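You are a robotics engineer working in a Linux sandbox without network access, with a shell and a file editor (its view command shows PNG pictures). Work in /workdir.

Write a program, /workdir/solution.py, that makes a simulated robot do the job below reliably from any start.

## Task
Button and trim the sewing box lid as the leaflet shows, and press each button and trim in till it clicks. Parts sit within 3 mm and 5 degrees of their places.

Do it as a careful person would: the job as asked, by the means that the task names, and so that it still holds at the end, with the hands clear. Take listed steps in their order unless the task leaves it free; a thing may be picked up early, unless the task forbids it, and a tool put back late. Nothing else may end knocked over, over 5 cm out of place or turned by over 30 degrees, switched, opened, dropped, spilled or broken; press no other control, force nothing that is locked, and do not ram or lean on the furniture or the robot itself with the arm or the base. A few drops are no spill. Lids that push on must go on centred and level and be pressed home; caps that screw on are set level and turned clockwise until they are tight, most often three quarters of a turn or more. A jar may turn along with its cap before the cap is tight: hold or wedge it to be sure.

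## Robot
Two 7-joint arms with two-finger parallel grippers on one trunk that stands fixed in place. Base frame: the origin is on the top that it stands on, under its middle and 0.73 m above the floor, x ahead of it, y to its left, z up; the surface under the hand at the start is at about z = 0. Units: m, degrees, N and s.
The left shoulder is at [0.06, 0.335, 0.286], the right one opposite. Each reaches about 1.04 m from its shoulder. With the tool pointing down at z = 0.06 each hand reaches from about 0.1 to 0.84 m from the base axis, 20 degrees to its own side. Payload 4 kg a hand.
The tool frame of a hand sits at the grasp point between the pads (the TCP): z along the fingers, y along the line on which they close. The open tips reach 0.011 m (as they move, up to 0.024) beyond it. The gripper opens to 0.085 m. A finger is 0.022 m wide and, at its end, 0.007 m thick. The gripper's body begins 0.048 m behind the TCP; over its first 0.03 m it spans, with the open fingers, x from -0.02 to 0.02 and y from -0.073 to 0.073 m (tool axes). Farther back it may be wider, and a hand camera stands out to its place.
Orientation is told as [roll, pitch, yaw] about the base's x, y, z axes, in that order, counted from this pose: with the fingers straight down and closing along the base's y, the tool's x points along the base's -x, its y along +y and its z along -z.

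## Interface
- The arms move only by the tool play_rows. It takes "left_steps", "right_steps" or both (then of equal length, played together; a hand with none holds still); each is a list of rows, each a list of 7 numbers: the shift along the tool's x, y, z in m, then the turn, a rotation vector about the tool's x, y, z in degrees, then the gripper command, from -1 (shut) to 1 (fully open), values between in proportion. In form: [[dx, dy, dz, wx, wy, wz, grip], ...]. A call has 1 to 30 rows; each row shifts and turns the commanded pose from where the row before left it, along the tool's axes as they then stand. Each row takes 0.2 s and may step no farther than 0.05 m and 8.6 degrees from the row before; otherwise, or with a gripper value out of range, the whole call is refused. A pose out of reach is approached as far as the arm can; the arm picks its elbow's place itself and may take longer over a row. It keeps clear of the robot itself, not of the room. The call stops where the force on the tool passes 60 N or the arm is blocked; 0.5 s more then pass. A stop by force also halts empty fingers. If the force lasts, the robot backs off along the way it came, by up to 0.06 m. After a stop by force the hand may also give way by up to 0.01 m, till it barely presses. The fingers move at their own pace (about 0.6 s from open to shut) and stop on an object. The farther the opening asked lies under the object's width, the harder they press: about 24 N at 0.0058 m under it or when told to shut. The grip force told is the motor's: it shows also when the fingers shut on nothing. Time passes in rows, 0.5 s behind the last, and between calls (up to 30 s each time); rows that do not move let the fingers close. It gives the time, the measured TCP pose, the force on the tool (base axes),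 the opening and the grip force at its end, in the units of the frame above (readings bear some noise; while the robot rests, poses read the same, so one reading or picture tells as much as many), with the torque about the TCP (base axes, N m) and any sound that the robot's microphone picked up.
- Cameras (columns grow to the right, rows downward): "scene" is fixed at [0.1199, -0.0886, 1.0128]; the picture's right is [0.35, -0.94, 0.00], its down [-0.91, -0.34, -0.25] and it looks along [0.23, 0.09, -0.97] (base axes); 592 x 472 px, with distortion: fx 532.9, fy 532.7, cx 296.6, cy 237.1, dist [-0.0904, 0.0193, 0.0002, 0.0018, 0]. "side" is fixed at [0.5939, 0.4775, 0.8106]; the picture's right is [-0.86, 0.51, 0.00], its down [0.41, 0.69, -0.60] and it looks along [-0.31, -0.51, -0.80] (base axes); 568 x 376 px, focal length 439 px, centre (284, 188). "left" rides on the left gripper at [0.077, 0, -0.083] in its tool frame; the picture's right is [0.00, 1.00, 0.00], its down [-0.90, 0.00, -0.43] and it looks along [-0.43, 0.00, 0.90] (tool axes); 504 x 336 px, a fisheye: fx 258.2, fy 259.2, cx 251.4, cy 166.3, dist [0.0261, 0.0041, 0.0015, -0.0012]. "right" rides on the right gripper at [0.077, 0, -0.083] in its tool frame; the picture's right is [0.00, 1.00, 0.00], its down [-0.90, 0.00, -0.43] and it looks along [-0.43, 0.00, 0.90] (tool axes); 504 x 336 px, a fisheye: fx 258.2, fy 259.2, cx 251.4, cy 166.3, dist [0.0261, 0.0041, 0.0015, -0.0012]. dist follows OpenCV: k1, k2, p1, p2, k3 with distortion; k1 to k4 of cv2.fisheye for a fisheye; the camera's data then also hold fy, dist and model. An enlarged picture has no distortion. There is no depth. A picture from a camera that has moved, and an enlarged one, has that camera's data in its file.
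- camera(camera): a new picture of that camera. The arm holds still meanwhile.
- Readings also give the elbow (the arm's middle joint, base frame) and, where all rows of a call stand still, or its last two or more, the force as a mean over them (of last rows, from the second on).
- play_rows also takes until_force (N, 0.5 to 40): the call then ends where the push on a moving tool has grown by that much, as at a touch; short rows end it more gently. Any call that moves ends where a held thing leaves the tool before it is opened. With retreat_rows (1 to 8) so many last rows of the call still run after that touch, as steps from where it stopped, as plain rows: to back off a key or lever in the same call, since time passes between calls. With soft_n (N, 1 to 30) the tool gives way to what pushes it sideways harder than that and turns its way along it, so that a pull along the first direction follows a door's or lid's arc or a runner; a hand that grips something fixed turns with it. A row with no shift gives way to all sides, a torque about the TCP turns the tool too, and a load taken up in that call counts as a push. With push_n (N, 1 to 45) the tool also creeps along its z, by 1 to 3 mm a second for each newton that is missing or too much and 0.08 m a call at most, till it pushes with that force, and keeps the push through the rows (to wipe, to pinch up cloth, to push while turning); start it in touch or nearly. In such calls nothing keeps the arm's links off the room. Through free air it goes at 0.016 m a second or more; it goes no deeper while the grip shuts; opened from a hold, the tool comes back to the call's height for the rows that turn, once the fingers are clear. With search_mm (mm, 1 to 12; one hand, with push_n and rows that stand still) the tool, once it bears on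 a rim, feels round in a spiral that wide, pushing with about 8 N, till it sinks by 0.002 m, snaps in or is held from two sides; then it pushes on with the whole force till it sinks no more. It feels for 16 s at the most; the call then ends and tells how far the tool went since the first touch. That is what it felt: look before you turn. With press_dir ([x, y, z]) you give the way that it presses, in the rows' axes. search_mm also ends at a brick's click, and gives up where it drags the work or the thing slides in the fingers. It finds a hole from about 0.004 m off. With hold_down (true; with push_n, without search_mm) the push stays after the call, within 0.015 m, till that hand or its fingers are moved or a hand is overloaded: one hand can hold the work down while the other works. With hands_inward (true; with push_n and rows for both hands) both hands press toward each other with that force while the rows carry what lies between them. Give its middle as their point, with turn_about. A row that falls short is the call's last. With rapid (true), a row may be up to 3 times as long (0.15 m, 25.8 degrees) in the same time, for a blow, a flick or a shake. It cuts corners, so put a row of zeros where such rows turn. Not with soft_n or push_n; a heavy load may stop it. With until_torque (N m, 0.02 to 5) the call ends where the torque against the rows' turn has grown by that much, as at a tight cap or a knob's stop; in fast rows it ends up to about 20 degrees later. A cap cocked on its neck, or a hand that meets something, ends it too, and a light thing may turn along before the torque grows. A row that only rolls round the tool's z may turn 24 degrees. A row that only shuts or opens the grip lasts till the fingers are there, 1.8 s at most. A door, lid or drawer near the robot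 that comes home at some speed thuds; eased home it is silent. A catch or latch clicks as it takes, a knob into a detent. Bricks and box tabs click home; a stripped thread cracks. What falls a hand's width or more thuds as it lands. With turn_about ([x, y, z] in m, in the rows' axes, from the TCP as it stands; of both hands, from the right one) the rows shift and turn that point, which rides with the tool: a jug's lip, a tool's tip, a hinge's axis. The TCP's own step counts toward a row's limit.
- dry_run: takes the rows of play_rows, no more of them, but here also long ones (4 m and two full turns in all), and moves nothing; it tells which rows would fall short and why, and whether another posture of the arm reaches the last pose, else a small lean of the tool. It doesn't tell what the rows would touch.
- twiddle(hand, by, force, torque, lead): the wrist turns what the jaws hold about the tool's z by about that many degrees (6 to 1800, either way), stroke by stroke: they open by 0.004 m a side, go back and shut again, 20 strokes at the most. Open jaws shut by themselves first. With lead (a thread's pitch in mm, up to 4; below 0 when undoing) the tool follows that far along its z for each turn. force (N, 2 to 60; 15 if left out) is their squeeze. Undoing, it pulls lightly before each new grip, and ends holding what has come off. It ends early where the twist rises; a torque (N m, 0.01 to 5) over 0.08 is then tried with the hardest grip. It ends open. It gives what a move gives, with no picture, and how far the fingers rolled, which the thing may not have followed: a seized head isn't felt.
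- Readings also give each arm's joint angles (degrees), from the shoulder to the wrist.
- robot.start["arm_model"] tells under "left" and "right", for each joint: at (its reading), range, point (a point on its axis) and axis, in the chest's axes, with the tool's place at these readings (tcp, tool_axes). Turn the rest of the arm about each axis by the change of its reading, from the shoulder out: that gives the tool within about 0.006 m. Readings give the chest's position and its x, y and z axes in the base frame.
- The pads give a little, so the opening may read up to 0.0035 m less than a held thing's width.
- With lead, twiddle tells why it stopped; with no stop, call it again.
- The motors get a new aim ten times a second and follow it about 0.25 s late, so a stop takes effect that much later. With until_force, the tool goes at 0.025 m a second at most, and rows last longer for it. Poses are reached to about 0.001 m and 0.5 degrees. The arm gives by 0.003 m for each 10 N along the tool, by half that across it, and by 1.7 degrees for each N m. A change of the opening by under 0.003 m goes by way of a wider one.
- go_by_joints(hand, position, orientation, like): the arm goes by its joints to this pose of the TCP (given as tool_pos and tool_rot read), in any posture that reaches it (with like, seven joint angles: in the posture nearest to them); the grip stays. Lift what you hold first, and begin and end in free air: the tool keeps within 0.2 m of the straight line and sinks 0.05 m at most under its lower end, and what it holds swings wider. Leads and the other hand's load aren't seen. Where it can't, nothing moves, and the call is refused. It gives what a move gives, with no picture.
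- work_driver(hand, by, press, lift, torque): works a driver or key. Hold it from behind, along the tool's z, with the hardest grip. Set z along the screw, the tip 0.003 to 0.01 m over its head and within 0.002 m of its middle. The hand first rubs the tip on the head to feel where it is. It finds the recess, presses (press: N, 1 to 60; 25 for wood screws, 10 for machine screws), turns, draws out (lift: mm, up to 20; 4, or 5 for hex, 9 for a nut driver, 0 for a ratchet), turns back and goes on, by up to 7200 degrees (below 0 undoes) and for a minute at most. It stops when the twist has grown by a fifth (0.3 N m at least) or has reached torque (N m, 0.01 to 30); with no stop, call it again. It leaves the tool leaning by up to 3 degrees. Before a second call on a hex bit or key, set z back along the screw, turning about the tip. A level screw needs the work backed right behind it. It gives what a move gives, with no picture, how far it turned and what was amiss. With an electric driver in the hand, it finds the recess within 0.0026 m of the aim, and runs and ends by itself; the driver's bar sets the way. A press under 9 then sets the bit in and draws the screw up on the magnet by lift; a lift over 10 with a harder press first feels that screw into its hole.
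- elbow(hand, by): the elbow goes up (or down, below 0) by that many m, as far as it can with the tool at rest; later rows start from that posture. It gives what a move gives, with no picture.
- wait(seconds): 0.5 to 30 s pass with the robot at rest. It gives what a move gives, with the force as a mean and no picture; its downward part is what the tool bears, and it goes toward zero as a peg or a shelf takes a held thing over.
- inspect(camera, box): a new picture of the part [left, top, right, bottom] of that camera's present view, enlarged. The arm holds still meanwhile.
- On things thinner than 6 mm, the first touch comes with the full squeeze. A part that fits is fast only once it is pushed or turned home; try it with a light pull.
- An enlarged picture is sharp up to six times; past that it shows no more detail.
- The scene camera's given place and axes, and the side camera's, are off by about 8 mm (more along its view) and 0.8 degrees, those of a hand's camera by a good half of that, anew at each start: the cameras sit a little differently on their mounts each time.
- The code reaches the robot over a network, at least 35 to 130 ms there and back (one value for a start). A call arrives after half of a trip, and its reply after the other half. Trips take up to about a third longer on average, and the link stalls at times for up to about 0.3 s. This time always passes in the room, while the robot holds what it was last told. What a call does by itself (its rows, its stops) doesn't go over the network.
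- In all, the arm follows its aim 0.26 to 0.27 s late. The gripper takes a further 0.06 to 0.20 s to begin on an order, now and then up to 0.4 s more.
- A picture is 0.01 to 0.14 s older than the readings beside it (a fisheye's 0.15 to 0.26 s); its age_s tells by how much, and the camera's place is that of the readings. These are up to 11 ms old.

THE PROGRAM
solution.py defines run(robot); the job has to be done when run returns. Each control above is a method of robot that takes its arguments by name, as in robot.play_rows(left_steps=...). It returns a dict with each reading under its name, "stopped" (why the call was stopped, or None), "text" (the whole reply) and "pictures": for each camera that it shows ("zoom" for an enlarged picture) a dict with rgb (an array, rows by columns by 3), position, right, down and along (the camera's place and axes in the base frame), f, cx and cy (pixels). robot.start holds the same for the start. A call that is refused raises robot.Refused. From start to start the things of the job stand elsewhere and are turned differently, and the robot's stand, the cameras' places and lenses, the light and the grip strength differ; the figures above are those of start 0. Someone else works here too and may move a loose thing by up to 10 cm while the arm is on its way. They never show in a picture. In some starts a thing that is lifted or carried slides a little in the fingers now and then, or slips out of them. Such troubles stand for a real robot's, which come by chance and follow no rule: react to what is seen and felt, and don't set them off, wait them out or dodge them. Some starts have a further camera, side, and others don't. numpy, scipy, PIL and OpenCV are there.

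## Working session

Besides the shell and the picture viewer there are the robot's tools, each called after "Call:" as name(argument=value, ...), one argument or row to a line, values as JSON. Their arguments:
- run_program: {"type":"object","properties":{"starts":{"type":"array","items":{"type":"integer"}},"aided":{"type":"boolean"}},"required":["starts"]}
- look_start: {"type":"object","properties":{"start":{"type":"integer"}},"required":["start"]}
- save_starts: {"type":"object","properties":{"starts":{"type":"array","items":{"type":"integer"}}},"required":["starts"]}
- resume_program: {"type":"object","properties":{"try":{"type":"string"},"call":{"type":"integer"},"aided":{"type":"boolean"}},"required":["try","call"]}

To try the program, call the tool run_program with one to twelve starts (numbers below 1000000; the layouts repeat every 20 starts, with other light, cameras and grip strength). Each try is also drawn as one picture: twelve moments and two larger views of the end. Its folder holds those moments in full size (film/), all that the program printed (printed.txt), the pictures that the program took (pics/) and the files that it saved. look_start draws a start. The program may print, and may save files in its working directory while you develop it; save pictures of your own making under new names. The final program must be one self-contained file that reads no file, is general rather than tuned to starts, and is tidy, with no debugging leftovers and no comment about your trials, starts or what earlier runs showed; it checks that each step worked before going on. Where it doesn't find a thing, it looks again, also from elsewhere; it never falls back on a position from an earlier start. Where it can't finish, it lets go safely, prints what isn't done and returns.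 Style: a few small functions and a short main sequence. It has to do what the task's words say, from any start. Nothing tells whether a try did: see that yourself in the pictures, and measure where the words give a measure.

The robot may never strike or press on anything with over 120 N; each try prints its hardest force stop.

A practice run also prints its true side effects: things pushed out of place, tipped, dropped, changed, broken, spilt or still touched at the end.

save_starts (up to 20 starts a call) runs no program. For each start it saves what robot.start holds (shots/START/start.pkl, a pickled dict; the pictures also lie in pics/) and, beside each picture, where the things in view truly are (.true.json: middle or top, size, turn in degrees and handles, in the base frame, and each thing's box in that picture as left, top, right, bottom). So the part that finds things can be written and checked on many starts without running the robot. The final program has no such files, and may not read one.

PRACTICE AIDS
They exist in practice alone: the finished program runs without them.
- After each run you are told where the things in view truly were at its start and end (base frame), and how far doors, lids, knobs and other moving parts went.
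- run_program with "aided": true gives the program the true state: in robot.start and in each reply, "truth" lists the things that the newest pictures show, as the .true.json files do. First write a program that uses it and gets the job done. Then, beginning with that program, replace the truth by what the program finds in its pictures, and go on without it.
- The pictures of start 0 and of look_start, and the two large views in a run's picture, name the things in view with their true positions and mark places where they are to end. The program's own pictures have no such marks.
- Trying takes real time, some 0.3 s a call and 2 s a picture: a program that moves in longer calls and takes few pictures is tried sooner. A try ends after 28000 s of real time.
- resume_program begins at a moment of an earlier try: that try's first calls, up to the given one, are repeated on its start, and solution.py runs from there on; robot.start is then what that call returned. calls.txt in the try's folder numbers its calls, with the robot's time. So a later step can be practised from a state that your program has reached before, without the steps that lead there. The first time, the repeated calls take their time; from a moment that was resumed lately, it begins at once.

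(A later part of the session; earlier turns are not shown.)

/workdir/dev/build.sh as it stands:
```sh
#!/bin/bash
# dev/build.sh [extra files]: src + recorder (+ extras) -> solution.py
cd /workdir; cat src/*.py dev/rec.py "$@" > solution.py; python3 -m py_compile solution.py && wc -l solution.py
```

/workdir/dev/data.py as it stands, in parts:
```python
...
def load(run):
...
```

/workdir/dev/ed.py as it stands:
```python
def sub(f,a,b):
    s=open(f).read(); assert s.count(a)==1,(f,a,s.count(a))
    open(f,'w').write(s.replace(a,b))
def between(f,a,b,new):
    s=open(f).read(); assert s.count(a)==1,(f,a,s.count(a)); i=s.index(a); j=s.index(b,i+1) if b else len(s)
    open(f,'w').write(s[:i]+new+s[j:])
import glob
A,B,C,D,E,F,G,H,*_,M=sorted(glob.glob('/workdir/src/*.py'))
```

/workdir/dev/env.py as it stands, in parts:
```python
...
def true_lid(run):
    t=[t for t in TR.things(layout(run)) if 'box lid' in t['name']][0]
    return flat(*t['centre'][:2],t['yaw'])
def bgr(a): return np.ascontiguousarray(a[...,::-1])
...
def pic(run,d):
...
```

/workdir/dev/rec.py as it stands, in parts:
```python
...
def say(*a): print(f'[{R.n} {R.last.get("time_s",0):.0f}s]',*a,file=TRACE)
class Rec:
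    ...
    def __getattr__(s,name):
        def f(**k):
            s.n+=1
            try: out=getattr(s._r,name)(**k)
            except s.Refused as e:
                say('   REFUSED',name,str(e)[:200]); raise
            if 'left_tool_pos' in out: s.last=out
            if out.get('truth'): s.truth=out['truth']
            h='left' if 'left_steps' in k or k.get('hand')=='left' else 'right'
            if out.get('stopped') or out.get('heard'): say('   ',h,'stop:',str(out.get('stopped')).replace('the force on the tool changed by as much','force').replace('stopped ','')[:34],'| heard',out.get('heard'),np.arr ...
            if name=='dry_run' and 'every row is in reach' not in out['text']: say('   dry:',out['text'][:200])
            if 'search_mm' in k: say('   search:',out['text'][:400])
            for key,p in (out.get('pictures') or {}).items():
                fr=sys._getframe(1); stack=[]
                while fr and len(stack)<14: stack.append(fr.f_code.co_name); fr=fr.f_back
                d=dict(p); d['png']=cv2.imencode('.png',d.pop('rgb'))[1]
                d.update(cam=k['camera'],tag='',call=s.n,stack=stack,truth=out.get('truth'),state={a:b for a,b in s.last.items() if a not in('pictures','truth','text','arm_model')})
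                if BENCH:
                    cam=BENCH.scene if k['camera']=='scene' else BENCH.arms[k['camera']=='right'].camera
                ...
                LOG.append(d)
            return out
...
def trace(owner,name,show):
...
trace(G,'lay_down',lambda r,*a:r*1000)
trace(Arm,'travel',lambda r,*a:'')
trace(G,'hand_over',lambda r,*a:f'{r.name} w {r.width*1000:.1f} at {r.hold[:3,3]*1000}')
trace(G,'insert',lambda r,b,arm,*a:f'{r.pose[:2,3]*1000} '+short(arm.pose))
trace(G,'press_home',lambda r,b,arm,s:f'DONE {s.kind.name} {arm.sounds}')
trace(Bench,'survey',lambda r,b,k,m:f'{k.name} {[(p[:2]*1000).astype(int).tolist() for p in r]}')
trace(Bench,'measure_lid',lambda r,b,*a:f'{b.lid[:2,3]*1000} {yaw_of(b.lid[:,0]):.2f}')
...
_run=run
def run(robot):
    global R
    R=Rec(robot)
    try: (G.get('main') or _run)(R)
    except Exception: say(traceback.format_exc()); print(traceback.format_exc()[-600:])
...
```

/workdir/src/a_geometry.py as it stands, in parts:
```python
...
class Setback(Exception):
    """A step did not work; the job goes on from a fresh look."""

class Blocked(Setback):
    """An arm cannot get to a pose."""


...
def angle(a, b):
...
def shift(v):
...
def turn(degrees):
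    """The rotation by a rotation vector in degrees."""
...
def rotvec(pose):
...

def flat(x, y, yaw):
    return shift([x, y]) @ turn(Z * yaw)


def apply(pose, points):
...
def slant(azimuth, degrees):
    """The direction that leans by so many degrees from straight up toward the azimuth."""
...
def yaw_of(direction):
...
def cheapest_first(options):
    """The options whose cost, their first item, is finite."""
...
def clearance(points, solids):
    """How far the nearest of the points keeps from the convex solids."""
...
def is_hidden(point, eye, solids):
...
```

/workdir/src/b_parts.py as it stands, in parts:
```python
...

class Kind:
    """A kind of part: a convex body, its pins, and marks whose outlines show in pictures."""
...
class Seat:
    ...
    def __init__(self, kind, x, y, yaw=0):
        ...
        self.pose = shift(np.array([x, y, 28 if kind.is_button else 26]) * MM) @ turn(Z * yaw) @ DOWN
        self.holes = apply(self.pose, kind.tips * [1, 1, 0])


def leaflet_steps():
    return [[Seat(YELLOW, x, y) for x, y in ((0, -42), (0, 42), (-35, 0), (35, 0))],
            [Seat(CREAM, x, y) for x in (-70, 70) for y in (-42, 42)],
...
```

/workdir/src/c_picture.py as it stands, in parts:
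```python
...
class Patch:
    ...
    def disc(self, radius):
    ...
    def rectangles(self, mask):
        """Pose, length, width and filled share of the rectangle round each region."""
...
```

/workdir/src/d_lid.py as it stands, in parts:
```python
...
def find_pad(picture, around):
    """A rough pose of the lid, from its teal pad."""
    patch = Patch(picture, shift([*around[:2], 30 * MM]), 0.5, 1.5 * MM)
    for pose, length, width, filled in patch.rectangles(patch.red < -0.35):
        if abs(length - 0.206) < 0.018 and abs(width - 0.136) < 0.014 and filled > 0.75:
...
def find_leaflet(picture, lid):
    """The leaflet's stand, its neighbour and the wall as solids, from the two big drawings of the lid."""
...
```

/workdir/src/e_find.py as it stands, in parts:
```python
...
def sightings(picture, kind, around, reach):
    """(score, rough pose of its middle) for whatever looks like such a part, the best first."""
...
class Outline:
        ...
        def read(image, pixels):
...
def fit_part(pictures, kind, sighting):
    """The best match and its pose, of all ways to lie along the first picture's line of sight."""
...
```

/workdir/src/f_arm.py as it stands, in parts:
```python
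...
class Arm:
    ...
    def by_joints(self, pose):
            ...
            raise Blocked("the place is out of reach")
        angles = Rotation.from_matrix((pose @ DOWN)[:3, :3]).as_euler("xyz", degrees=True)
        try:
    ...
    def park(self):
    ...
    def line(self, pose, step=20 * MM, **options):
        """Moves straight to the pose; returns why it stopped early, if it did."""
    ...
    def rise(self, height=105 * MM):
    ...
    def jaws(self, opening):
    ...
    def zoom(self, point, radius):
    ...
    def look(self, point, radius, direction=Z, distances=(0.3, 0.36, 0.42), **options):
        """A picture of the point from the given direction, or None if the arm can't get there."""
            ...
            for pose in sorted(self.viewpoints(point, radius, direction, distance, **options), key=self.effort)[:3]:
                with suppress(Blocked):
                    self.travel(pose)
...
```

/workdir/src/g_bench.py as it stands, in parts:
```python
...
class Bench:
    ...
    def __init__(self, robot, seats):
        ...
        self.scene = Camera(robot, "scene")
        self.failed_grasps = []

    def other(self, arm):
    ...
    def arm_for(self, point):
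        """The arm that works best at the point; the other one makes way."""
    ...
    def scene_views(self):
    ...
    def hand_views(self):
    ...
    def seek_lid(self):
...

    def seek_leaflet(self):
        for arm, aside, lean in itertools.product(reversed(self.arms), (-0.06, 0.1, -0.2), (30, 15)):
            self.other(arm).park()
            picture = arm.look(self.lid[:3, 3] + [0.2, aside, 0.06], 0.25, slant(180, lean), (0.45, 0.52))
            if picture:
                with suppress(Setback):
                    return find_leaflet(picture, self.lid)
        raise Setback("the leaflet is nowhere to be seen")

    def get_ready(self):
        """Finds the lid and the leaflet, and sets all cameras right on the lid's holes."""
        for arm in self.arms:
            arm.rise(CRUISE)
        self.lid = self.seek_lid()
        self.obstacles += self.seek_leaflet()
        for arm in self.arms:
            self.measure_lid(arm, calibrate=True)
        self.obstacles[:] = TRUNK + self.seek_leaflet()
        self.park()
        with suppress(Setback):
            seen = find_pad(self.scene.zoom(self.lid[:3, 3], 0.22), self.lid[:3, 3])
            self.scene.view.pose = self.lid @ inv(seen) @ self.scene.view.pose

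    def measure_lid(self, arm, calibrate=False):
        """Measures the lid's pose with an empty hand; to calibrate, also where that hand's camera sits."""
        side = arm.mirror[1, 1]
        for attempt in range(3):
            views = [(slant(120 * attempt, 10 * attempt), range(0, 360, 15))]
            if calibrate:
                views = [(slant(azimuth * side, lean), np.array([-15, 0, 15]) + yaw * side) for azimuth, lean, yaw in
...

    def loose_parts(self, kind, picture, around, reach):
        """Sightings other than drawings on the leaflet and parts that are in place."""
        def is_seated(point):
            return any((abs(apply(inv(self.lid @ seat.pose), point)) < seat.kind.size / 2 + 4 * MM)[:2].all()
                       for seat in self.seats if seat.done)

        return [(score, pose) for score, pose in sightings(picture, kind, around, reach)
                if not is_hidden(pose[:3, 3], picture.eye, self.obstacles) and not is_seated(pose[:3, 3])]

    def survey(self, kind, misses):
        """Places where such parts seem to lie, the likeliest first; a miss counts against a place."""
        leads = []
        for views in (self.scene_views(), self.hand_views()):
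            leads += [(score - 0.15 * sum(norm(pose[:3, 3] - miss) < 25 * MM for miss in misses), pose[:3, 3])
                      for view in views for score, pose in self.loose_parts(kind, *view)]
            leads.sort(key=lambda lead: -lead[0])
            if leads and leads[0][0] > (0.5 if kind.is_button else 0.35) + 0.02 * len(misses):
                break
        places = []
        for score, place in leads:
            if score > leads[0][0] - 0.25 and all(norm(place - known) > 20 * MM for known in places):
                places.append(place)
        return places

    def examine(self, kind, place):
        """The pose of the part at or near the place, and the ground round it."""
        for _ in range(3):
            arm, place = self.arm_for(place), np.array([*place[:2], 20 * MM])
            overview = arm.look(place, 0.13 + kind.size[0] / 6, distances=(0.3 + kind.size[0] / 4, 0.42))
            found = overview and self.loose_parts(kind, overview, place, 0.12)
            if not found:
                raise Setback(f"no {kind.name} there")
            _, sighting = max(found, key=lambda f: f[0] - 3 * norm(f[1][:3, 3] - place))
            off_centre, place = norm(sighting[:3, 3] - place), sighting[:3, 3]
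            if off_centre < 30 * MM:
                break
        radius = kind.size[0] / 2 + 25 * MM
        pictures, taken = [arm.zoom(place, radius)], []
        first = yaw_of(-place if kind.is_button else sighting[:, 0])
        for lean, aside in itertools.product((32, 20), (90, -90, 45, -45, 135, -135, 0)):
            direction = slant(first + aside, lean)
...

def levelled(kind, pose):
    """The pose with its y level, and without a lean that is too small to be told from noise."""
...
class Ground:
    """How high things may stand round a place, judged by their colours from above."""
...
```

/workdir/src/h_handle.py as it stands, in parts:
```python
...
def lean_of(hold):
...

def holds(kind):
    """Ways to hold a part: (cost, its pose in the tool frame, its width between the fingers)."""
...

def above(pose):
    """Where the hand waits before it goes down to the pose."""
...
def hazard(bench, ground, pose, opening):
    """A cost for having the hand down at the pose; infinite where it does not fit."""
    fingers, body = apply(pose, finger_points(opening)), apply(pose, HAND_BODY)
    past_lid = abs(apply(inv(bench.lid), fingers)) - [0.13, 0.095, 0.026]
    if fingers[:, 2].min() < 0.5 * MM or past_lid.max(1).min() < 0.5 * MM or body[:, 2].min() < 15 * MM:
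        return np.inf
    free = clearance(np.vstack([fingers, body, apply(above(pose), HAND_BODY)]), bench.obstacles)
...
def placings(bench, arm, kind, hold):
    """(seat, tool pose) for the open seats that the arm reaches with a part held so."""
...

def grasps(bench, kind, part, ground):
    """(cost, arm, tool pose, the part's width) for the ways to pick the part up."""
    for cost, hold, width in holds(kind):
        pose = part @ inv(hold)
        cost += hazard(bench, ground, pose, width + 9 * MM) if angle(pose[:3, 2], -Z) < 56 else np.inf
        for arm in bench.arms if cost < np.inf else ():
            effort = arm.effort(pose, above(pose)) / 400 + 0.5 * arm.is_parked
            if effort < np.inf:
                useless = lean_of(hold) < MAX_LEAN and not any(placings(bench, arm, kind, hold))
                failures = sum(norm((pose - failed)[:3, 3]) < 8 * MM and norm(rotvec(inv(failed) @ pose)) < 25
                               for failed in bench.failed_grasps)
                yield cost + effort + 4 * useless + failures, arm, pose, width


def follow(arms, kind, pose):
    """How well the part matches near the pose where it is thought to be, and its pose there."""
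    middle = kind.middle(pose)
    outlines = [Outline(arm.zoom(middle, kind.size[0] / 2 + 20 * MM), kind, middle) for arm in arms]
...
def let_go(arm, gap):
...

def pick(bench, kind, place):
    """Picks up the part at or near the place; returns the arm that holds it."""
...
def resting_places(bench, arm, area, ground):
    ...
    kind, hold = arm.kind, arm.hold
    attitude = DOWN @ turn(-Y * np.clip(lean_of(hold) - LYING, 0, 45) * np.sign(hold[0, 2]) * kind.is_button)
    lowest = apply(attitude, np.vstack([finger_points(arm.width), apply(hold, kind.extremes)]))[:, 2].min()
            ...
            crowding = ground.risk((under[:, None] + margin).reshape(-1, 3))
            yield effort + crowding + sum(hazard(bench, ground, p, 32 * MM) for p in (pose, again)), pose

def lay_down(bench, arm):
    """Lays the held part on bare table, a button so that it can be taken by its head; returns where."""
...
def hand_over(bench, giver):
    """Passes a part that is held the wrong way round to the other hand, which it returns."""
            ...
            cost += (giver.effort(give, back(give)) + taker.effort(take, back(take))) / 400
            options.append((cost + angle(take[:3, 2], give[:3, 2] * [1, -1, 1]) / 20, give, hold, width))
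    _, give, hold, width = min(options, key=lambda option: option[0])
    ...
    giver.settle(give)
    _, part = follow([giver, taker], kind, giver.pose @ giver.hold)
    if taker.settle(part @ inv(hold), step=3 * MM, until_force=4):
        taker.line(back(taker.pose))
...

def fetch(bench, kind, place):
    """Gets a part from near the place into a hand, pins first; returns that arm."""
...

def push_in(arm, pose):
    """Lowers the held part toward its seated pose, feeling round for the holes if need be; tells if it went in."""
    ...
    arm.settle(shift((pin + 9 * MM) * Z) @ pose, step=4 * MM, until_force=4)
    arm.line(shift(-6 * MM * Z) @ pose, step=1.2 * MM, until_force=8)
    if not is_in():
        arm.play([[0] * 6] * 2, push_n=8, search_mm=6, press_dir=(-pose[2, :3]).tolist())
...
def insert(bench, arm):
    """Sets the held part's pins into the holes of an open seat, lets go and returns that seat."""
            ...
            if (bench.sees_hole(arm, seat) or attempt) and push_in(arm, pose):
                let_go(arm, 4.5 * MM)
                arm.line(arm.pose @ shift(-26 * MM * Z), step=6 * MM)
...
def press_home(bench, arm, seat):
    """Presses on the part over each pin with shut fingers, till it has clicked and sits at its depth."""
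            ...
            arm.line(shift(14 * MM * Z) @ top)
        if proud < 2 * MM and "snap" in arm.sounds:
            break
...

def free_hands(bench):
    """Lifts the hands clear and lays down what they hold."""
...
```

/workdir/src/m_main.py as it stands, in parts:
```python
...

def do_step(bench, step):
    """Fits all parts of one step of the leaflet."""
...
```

View /workdir/dev/a.png

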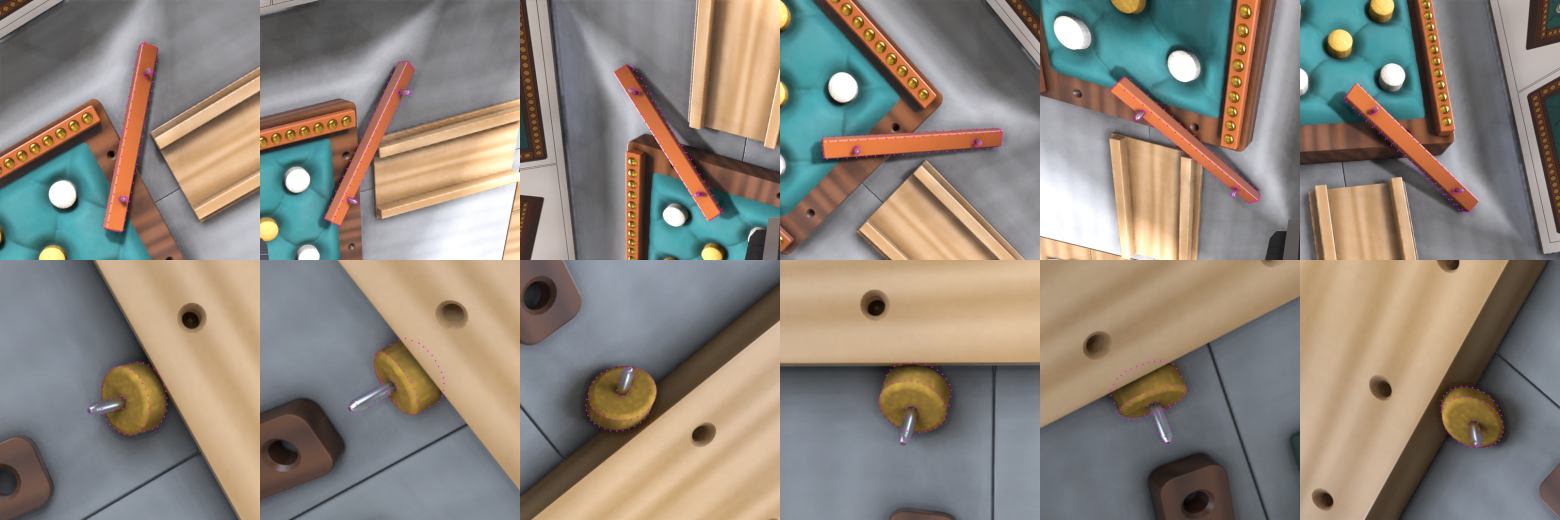

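```bash
cd /workdir && grep -h "measure_lid\|DONE" runs/010_start[01]/trace.txt | awk '{ if ($3=="measure_lid") printf "%s %s %s %s %s|", $4,$5,$6,$7,$8; else printf " %s", substr($5,1,1)}'; echo; grep -h "pick " runs/010_start[07]/trace.txt | grep -v "in hand 0 " | grep -v SETBACK | tr -s ' '; python3 - <<'E'
exec(open('dev/ed.py').read())
sub(A,'''class Blocked(Setback):''','''class NotFound(Setback):
    """A closer look does not show the part."""


class Blocked(Setback):''')
sub(A,'''def flat(x, y, yaw):''','''def roll_pitch_yaw(pose):
    yaw = yaw_of(pose[:, 0])
    rest = turn(-Z * yaw) @ pose
    return np.array([yaw_of([rest[1, 1], -rest[1, 2]]), yaw_of([rest[0, 0], -rest[2, 0]]), yaw])


def flat(x, y, yaw):''')
sub(F,'Rotation.from_matrix((pose @ DOWN)[:3, :3]).as_euler("xyz", degrees=True)','roll_pitch_yaw(pose @ DOWN)')
sub(B,'''        self.holes = apply(self.pose, kind.tips * [1, 1, 0])
''','''        self.holes = apply(self.pose, kind.tips * [1, 1, 0])

    def covers(self, points, margin):
        return (abs(apply(inv(self.pose), points)) < self.kind.size / 2 + margin)[..., :2].all(-1)
''')
sub(B,'''def leaflet_steps():''','''def lid_heights(seats, points):
    """How high the lid, with the parts that are in it, stands under points given in its frame."""
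    on_pad, on_frame = ((abs(points[:, :2]) < size / 2 + 0.5 * MM).all(1) for size in (PAD[:2], FRAME[:2]))
    heights = np.select([on_pad, on_frame], [PAD[2], FRAME[2]])
    for seat in seats:
        if seat.kind.is_button:
            heights[seat.covers(points, 7 * MM)] = seat.pose[2, 3]
        if seat.done:
            heights[seat.covers(points, 1 * MM)] = seat.pose[2, 3] + seat.kind.size[2]
    return heights


def leaflet_steps():''')
sub(B,'''class Kind:''','''FRAME = np.array([260, 190, 26]) * MM
PAD = np.array([206, 136, 34.5]) * MM


class Kind:''')
between(D,'    for pose, length, width, filled in patch.rectangles(patch.red < -0.35):','            return flat','''    teal = cv2.morphologyEx(cv2.medianBlur(np.uint8(patch.red < -0.35), 5), cv2.MORPH_CLOSE, patch.disc(14 * MM))
    for pose, length, width, filled in patch.rectangles(teal):
        if abs(length - PAD[0]) < 18 * MM and abs(width - PAD[1]) < 14 * MM and filled > 0.75:
''')
between(G,'    def seek_leaflet(','    def measure_lid(','''    def seek_leaflet(self):
        """Adds the leaflet to the obstacles; returns the arm that saw it, and the picture."""
        for arm, aside, lean in itertools.product(reversed(self.arms), (-0.06, 0.1, -0.2), (30, 15)):
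            self.other(arm).park()
            picture = arm.look(self.lid[:3, 3] + [0.2, aside, 0.06], 0.25, slant(180, lean), (0.45, 0.52))
            if picture:
                with suppress(Setback):
                    self.obstacles += find_leaflet(picture, self.lid)
                    return arm, picture
        raise Setback("the leaflet is nowhere to be seen")

    def get_ready(self):
        """Finds the lid and the leaflet, and sets all cameras right on the lid."""
        for arm in self.arms:
            arm.rise(CRUISE)
        self.lid = self.seek_lid()
        scout, leaflet = self.seek_leaflet()
        viewpoint = scout.pose
        for arm in (scout, self.other(scout)):
            self.measure_lid(arm, calibrate=True)
        leaflet.pose = viewpoint @ scout.mount
        with suppress(Setback):
            self.obstacles[:] = TRUNK + find_leaflet(leaflet, self.lid)
        self.park()
        with suppress(Setback):
            seen = find_pad(self.scene.zoom(self.lid[:3, 3], 0.22), self.lid[:3, 3])
            self.scene.view.pose = self.lid @ inv(seen) @ self.scene.view.pose

''')
between(G,'    def loose_parts(','def levelled(','''    def loose_parts(self, kind, picture, around, reach):
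        """Sightings other than drawings and seated parts; eyelets and earlier false leads count for less."""
        found = []
        for score, pose in sightings(picture, kind, around, reach):
            place = pose[:3, 3]
            sight = apply(inv(self.lid), place + (picture.eye - place) * 14 * MM / (picture.eye - place)[2])
            seats = [seat for seat in self.seats if seat.covers(sight, 2 * MM)]
            is_seated = any(seat.done and seat.kind.is_button == kind.is_button and
                            (kind.is_button or abs(inv(self.lid @ seat.pose) @ pose)[0, 0] > 0.99) for seat in seats)
            doubts = sum(norm(place - miss) < 25 * MM for miss in self.false_leads) + (kind is YELLOW and any(seats))
            if not is_seated and not is_hidden(place, picture.eye, self.obstacles):
                found.append((score - 0.12 * doubts, pose))
        return found

    def survey(self, kind):
        """Places where such parts seem to lie, the likeliest first."""
        with suppress(Setback):
            self.measure_lid(self.arm_for(self.lid[:3, 3]))
        leads, places = [], []
        for views in (self.scene_views(), self.hand_views()):
            leads += [(score, pose[:3, 3]) for view in views for score, pose in self.loose_parts(kind, *view)]
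            leads.sort(key=lambda lead: -lead[0])
            if leads and leads[0][0] > (0.5 if kind.is_button else 0.35) + 0.03 * len(self.false_leads):
                break
        for score, place in leads:
            if score > leads[0][0] - 0.2 and all(norm(place - known) > 20 * MM for known in places):
                places.append(place)
        return places

    def spot(self, kind, place):
        """The arm that looks down on the part at or near the place, its picture, and the sighting."""
        for _ in range(3):
            arm, place = self.arm_for(place), np.array([*place[:2], 20 * MM])
            overview = arm.look(place, 0.13 + kind.size[0] / 6, distances=(0.3 + kind.size[0] / 4, 0.42))
            found = overview and self.loose_parts(kind, overview, place, 0.12)
            if not found:
                raise NotFound(f"there is no {kind.name} at that place")
            _, sighting = max(found, key=lambda f: f[0] - 3 * norm(f[1][:3, 3] - place))
            if norm(sighting[:3, 3] - place) < 30 * MM:
                break
            place = sighting[:3, 3]
        return arm, overview, sighting

    def examine(self, kind, place):
        """The pose of the part at or near the place, and the ground round it."""
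        arm, overview, sighting = self.spot(kind, place)
        place, radius = sighting[:3, 3], kind.size[0] / 2 + 25 * MM
        pictures, taken = [arm.zoom(place, radius)], []
        first = yaw_of(-place if kind.is_button else sighting[:, 0]) + 20 * (len(self.false_leads) % 3)
        for lean, aside in itertools.product((32, 20), (90, -90, 45, -45, 135, -135, 0)):
            direction = slant(first + aside, lean)
            if len(taken) < 2 and all(angle(direction, d) > 35 for d in taken):
                picture = arm.look(place, radius, direction, np.array([0.24, 0.3, 0.38]) + kind.size[0] / 3)
                if picture:
                    pictures.append(picture)
                    taken.append(direction)
        match, pose = fit_part(pictures, kind, sighting)
        if not taken or match < kind.least_match or any(seat.done for seat in self.seats_holding(kind, pose)):
            raise NotFound(f"what lies there is no loose {kind.name}")
        return levelled(kind, pose), Ground(overview, place, apply(pose, kind.body))

    def seats_holding(self, kind, pose):
        """The seat, if any, whose holes have all the pins of a part in this pose."""
        tips = apply(inv(self.lid) @ pose, kind.tips)
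        return [seat for seat in self.seats
                if norm(tips[:, None] - apply(seat.pose, seat.kind.tips), axis=-1).min(1).max() < 4.5 * MM]


''')
sub(G,"        self.failed_grasps = []","        self.false_leads, self.failed_grasps = [], []")
between(H,'def holds(','def above(','''def trim_holds(kind):
    for roll, spin, along, deep in itertools.product(range(0, 360, 90), (0, 180), range(-50, 51, 10), (True, False)):
        width, height = kind.size[[2, 1] if roll % 180 else [1, 2]]
        middle = shift([along * MM, 0, TIP + (2 * MM - height / 2 if deep else height / 2 - 4.5 * MM)])
        cost = (2.5 + abs(abs(along) - 40) / 80 if roll else abs(along) / 25) + 2 * (not deep)
        yield cost, middle @ turn(Z * spin) @ turn(X * roll) @ shift(Z * kind.size[2] / 2), width


def button_holds(kind):
    leans = (*range(-120, 121, 10), 170, 180, 190)
    for spin, depth, lean in itertools.product(range(0, 360, 15), (4, 2.5, -1.5), leans):
        by_pin = lean > 120
        if depth > 0 or lean == 0:
            cost = 2.5 + abs(lean - 180) / 30 if by_pin else abs(lean) / 50 + 2 * (abs(lean) > MAX_LEAN)
            hold = shift(Z * (TIP - depth * MM)) @ turn(Y * lean) @ turn(Z * spin)
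            yield cost + (4 - depth) / 4, hold @ shift(Z * (-8 if by_pin else 5) * MM), 4 * MM if by_pin else kind.size[1]


def holds(kind):
    """Ways to hold a part: (cost, its pose in the tool frame, its width between the fingers)."""
    return button_holds(kind) if kind.is_button else trim_holds(kind)


''')
between(H,'    past_lid =','        return np.inf','''    over_lid = apply(inv(bench.lid), fingers)
    if (fingers[:, 2] - lid_heights(bench.seats, over_lid)).min() < 0.5 * MM or body[:, 2].min() < 15 * MM:
''')
between(H,'def grasps(','def follow(','''def grasps(bench, kind, part, ground):
    """(cost, arm, tool pose, the part's width, opening) for the ways to pick the part up."""
    for (cost, hold, width), gap in itertools.product(holds(kind), (9 * MM, 5 * MM)):
        pose = part @ inv(hold)
        cost += hazard(bench, ground, pose, width + gap) + 5 * MM / gap if angle(pose[:3, 2], -Z) < 56 else np.inf
        for arm in bench.arms if cost < np.inf else ():
            effort = arm.effort(pose, above(pose)) / 400 + 0.5 * arm.is_parked
            if effort < np.inf:
                useless = lean_of(hold) < MAX_LEAN and not any(placings(bench, arm, kind, hold))
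                yield cost + effort + 4 * useless, arm, pose, width, width + gap


def likeness(pose, other):
    return np.exp(-(norm((pose - other)[:3, 3]) / (25 * MM)) ** 2 - (norm(rotvec(inv(other) @ pose)) / 40) ** 2)


''')
between(H,'def pick(','        with suppress(Blocked):','''def pick(bench, kind, part, ground):
    """Picks up the part; returns the arm that holds it."""
    options = cheapest_first(grasps(bench, kind, part, ground))
    for _ in options[:8]:
        _, arm, pose, width, opening = min(
            options, key=lambda grasp: grasp[0] + sum(likeness(grasp[2], failed) for failed in bench.failed_grasps))
        bench.failed_grasps.append(pose)
        bench.other(arm).park()
        arm.jaws(opening)
''')
sub(H,'np.clip(lean_of(hold) - LYING, 0, 45) * np.sign(hold[0, 2]) * kind.is_button)','np.clip(lean_of(hold) - LYING, -45, 45) * np.copysign(kind.is_button, hold[0, 2]))')
sub(H,'''            yield effort + crowding + sum(''','''            crowding += max(0, 1.5 - clearance(apply(again, -WRIST * Z[None]), bench.obstacles) / 0.15)
            yield effort + crowding + sum(''')
sub(H,'''            options.append((cost + angle(''','''            cost += 2 * kind.is_button * abs(take[:, 1] @ give[:, 1])  # crossed jaws set a button straight
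            options.append((cost + angle(''')
sub(H,'''    _, part = follow([giver, taker], kind, giver.pose @ giver.hold)
''','''    expected = giver.pose @ giver.hold
    _, part = follow([giver, taker], kind, expected)
    if kind.is_button:
        part = shift(kind.middle(part) - kind.middle(expected)) @ expected
''')
between(H,'def fetch(','def push_in(','')
sub(H,'''    arm.line(shift(-6 * MM * Z) @ pose, step=1.2 * MM, until_force=8)
''','''    short = 7 * MM if arm.kind.is_button else -6 * MM  # the fingers stay out of the pad's dimples
    arm.line(shift(short * Z) @ pose, step=1.2 * MM, until_force=7)
''')
sub(H,"let_go(arm, 4.5 * MM)","let_go(arm, 9 * MM if arm.pose[2, 3] - TIP > PAD[2] else 4.5 * MM)")
between(H,'        if proud < 2 * MM and "snap" in arm.sounds:','def free_hands(','''        if proud > 4 * MM or proud < 2 * MM and "snap" in arm.sounds:
            break
    arm.rise()
    if proud > 1 * MM and "snap" not in arm.sounds:
        raise Setback(f"the {seat.kind.name} has not clicked home")
    seat.done = True


def go_over(bench, seat):
    """Brings an empty hand over the seat and returns that arm."""
    _, hold, _ = cheapest_first(holds(seat.kind))[0]
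    options = [(arm.effort(pose), arm, pose) for arm in bench.arms
               for target, pose in placings(bench, arm, seat.kind, hold) if target is seat]
    for _, arm, pose in cheapest_first(options):
        with suppress(Blocked):
            bench.other(arm).park()
            arm.travel(above(pose))
            arm.sounds = ""
            return arm
    raise Setback(f"the {seat.kind.name} cannot be reached")


''')
between(M,'def do_step(','def run(','''def fit(bench, kind, place):
    """Takes the part at or near the place, turns it pins down, puts it in and presses it home."""
    for _ in range(4):
        part, ground = bench.examine(kind, place)
        for seat in bench.seats_holding(kind, part):
            if seat.kind is kind:
                return press_home(bench, go_over(bench, seat), seat)
        arm = pick(bench, kind, part, ground)
        if lean_of(arm.hold) > (150 if kind.is_button else MAX_LEAN):
            arm = hand_over(bench, arm)
        if lean_of(arm.hold) < MAX_LEAN:
            return press_home(bench, arm, insert(bench, arm))
        place = lay_down(bench, arm)
    raise Setback(f"the {kind.name} cannot be turned the right way up")


def do_step(bench, step):
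    """Fits all parts of one step of the leaflet."""
    kind, places, setbacks = step[0].kind, [], 0
    bench.false_leads, bench.failed_grasps = [], []
    while wanted := sum(not seat.done for seat in step):
        places = places or bench.survey(kind)[:wanted + len(bench.false_leads) // 2]
        if not places or setbacks > 24 or any(arm.kind for arm in bench.arms):
            raise Setback(f"no further {kind.name} could be fitted")
        place = places.pop(0)
        try:
            fit(bench, kind, place)
        except Setback as setback:
            print(f"Looking again: {setback}.")
            setbacks += 1
            if isinstance(setback, NotFound):
                bench.false_leads.append(place)
            else:
                places = []
                free_hands(bench)


''')
sub('dev/rec.py',"lambda r,b,k,m:","lambda r,b,k:")
sub('dev/rec.py',"str(e)[:200]); raise","str(e)[:40],np.array(k.get('position',0))*1000,np.array(k.get('orientation',0)),k.get('hand')); raise")
sub('dev/rec.py',"out['text'][:400])","out['stopped'])")
sub('dev/rec.py',"trace(Arm,'travel',lambda r,*a:'')\n","")
E
cat > dev/drop.py <<'E'


# ---- development: throw in drops
import random
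DROPS=random.Random(); P_DROP=0.3
def maybe_drop(arm,goal,p,speed):
    if arm.kind and DROPS.random()<p:
        way=(inv(arm.pose)@goal)[:3,3]*DROPS.uniform(.15,1); n=int(norm(way)/speed)+1
        g=2*(arm.width+.005)/.085-1; k=max(n-4,0)
        arm.robot.play_rows(**{arm.name+'_steps':[[*(way/n).tolist(),0,0,0,-1]]*k+[[*(way/n).tolist(),0,0,0,g]]*(n-k)})
        say('INJECTED DROP SETBACK',arm.kind.name); arm.jaws(0)
_travel,_push=Arm.travel,push_in
def travel(arm,pose):
    if norm((arm.pose-pose)[:3,3])<.45 and min(arm.pose[0,3],pose[0,3])>.17: maybe_drop(arm,pose,P_DROP,.02)
    _travel(arm,pose)
Arm.travel=travel
def push_in(arm,pose):
    maybe_drop(arm,shift(Z*(arm.kind.tips[0,2]+4*MM))@pose,P_DROP/2,.004)
    return _push(arm,pose)
def main(r):
    DROPS.seed(str(r.start['left_tool_pos'])+str(r.start['left_ft_force'])); _run(r)
E
dev/build.sh; python3 - <<'E'
exec(open('/workdir/dev/env.py').read())
n=0
for run in sorted(glob.glob('/workdir/runs/010_*')):
    for d in load(run):
        if d['stack'][1]!='sees_hole' and ('measure_lid' in d['stack'] or 'get_ready' in d['stack'] and d['cam']=='scene'):
            p=pic('',d)
            try: q=find_pad(p,np.array([.35,-.1,0])); n+=1
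            except Setback: print(run,d['call'],d['cam'],'fail')
print(n)
E
```

```text
[335.6 -70. ] 87.20 |[335.6 -70.1] 87.34  |[335.6 -69.6] 87.31  | y y y[335.7 -69.8] 87.32  | y[335.6 -67.4] 87.62  | c c[337.4 -70.8] 88.88  | c c[337.7 -70.4] 88.85  | l l[337.6 -70.9] 88.85  | s[337.6 -70.7] 88.76  | s[ 356.5 -174.8] 90.12 |[ 356.2 -174.8] 90.13 |[ 356.4 -174. ] 90.14| y y y y[ 356.1 -174.5] 90.14 | c c c c[ 356. -172.4] 90.73 | l l[ 356. -172.5] 90.72 | s s
[115 188s] pick left w 21.6 lean in hand 20 at [ 1.8 -0. 25. ] [590.6 170.6 104.9] lean 20 yaw -75
[213 340s] pick right w 21.1 lean in hand 60 at [-4.8 -0. 22.3] [204.8 -41.7 104.1] lean 30 yaw -122
[254 396s] pick right w 20.9 lean in hand 50 at [-4. -0. 22.8] [116.8 129.2 104.9] lean 9 yaw -28
[283 457s] pick left w 20.8 lean in hand 60 at [-4.3 0. 22.4] [180.6 12.3 104.4] lean 33 yaw -150
[312 508s] pick left w 20.6 lean in hand 20 at [-1.6 0. 25.1] [ 180.4 -180. 105.8] lean 38 yaw 180
[388 638s] pick right w 4.1 lean in hand 180 at [ 0.2 0. 28.3] [202.8 173.4 104.8] lean 0 yaw -30
[308 479s] pick left w 4.0 lean in hand 180 at [ 0.5 -0. 28.6] [377.3 214.4 105.4] lean 48 yaw 100
[442 718s] pick right w 21.2 lean in hand 1 at [ 0. -0. 24.6] [160.4 -18.1 105.6] lean 1 yaw -150
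1331 solution.py
163
```

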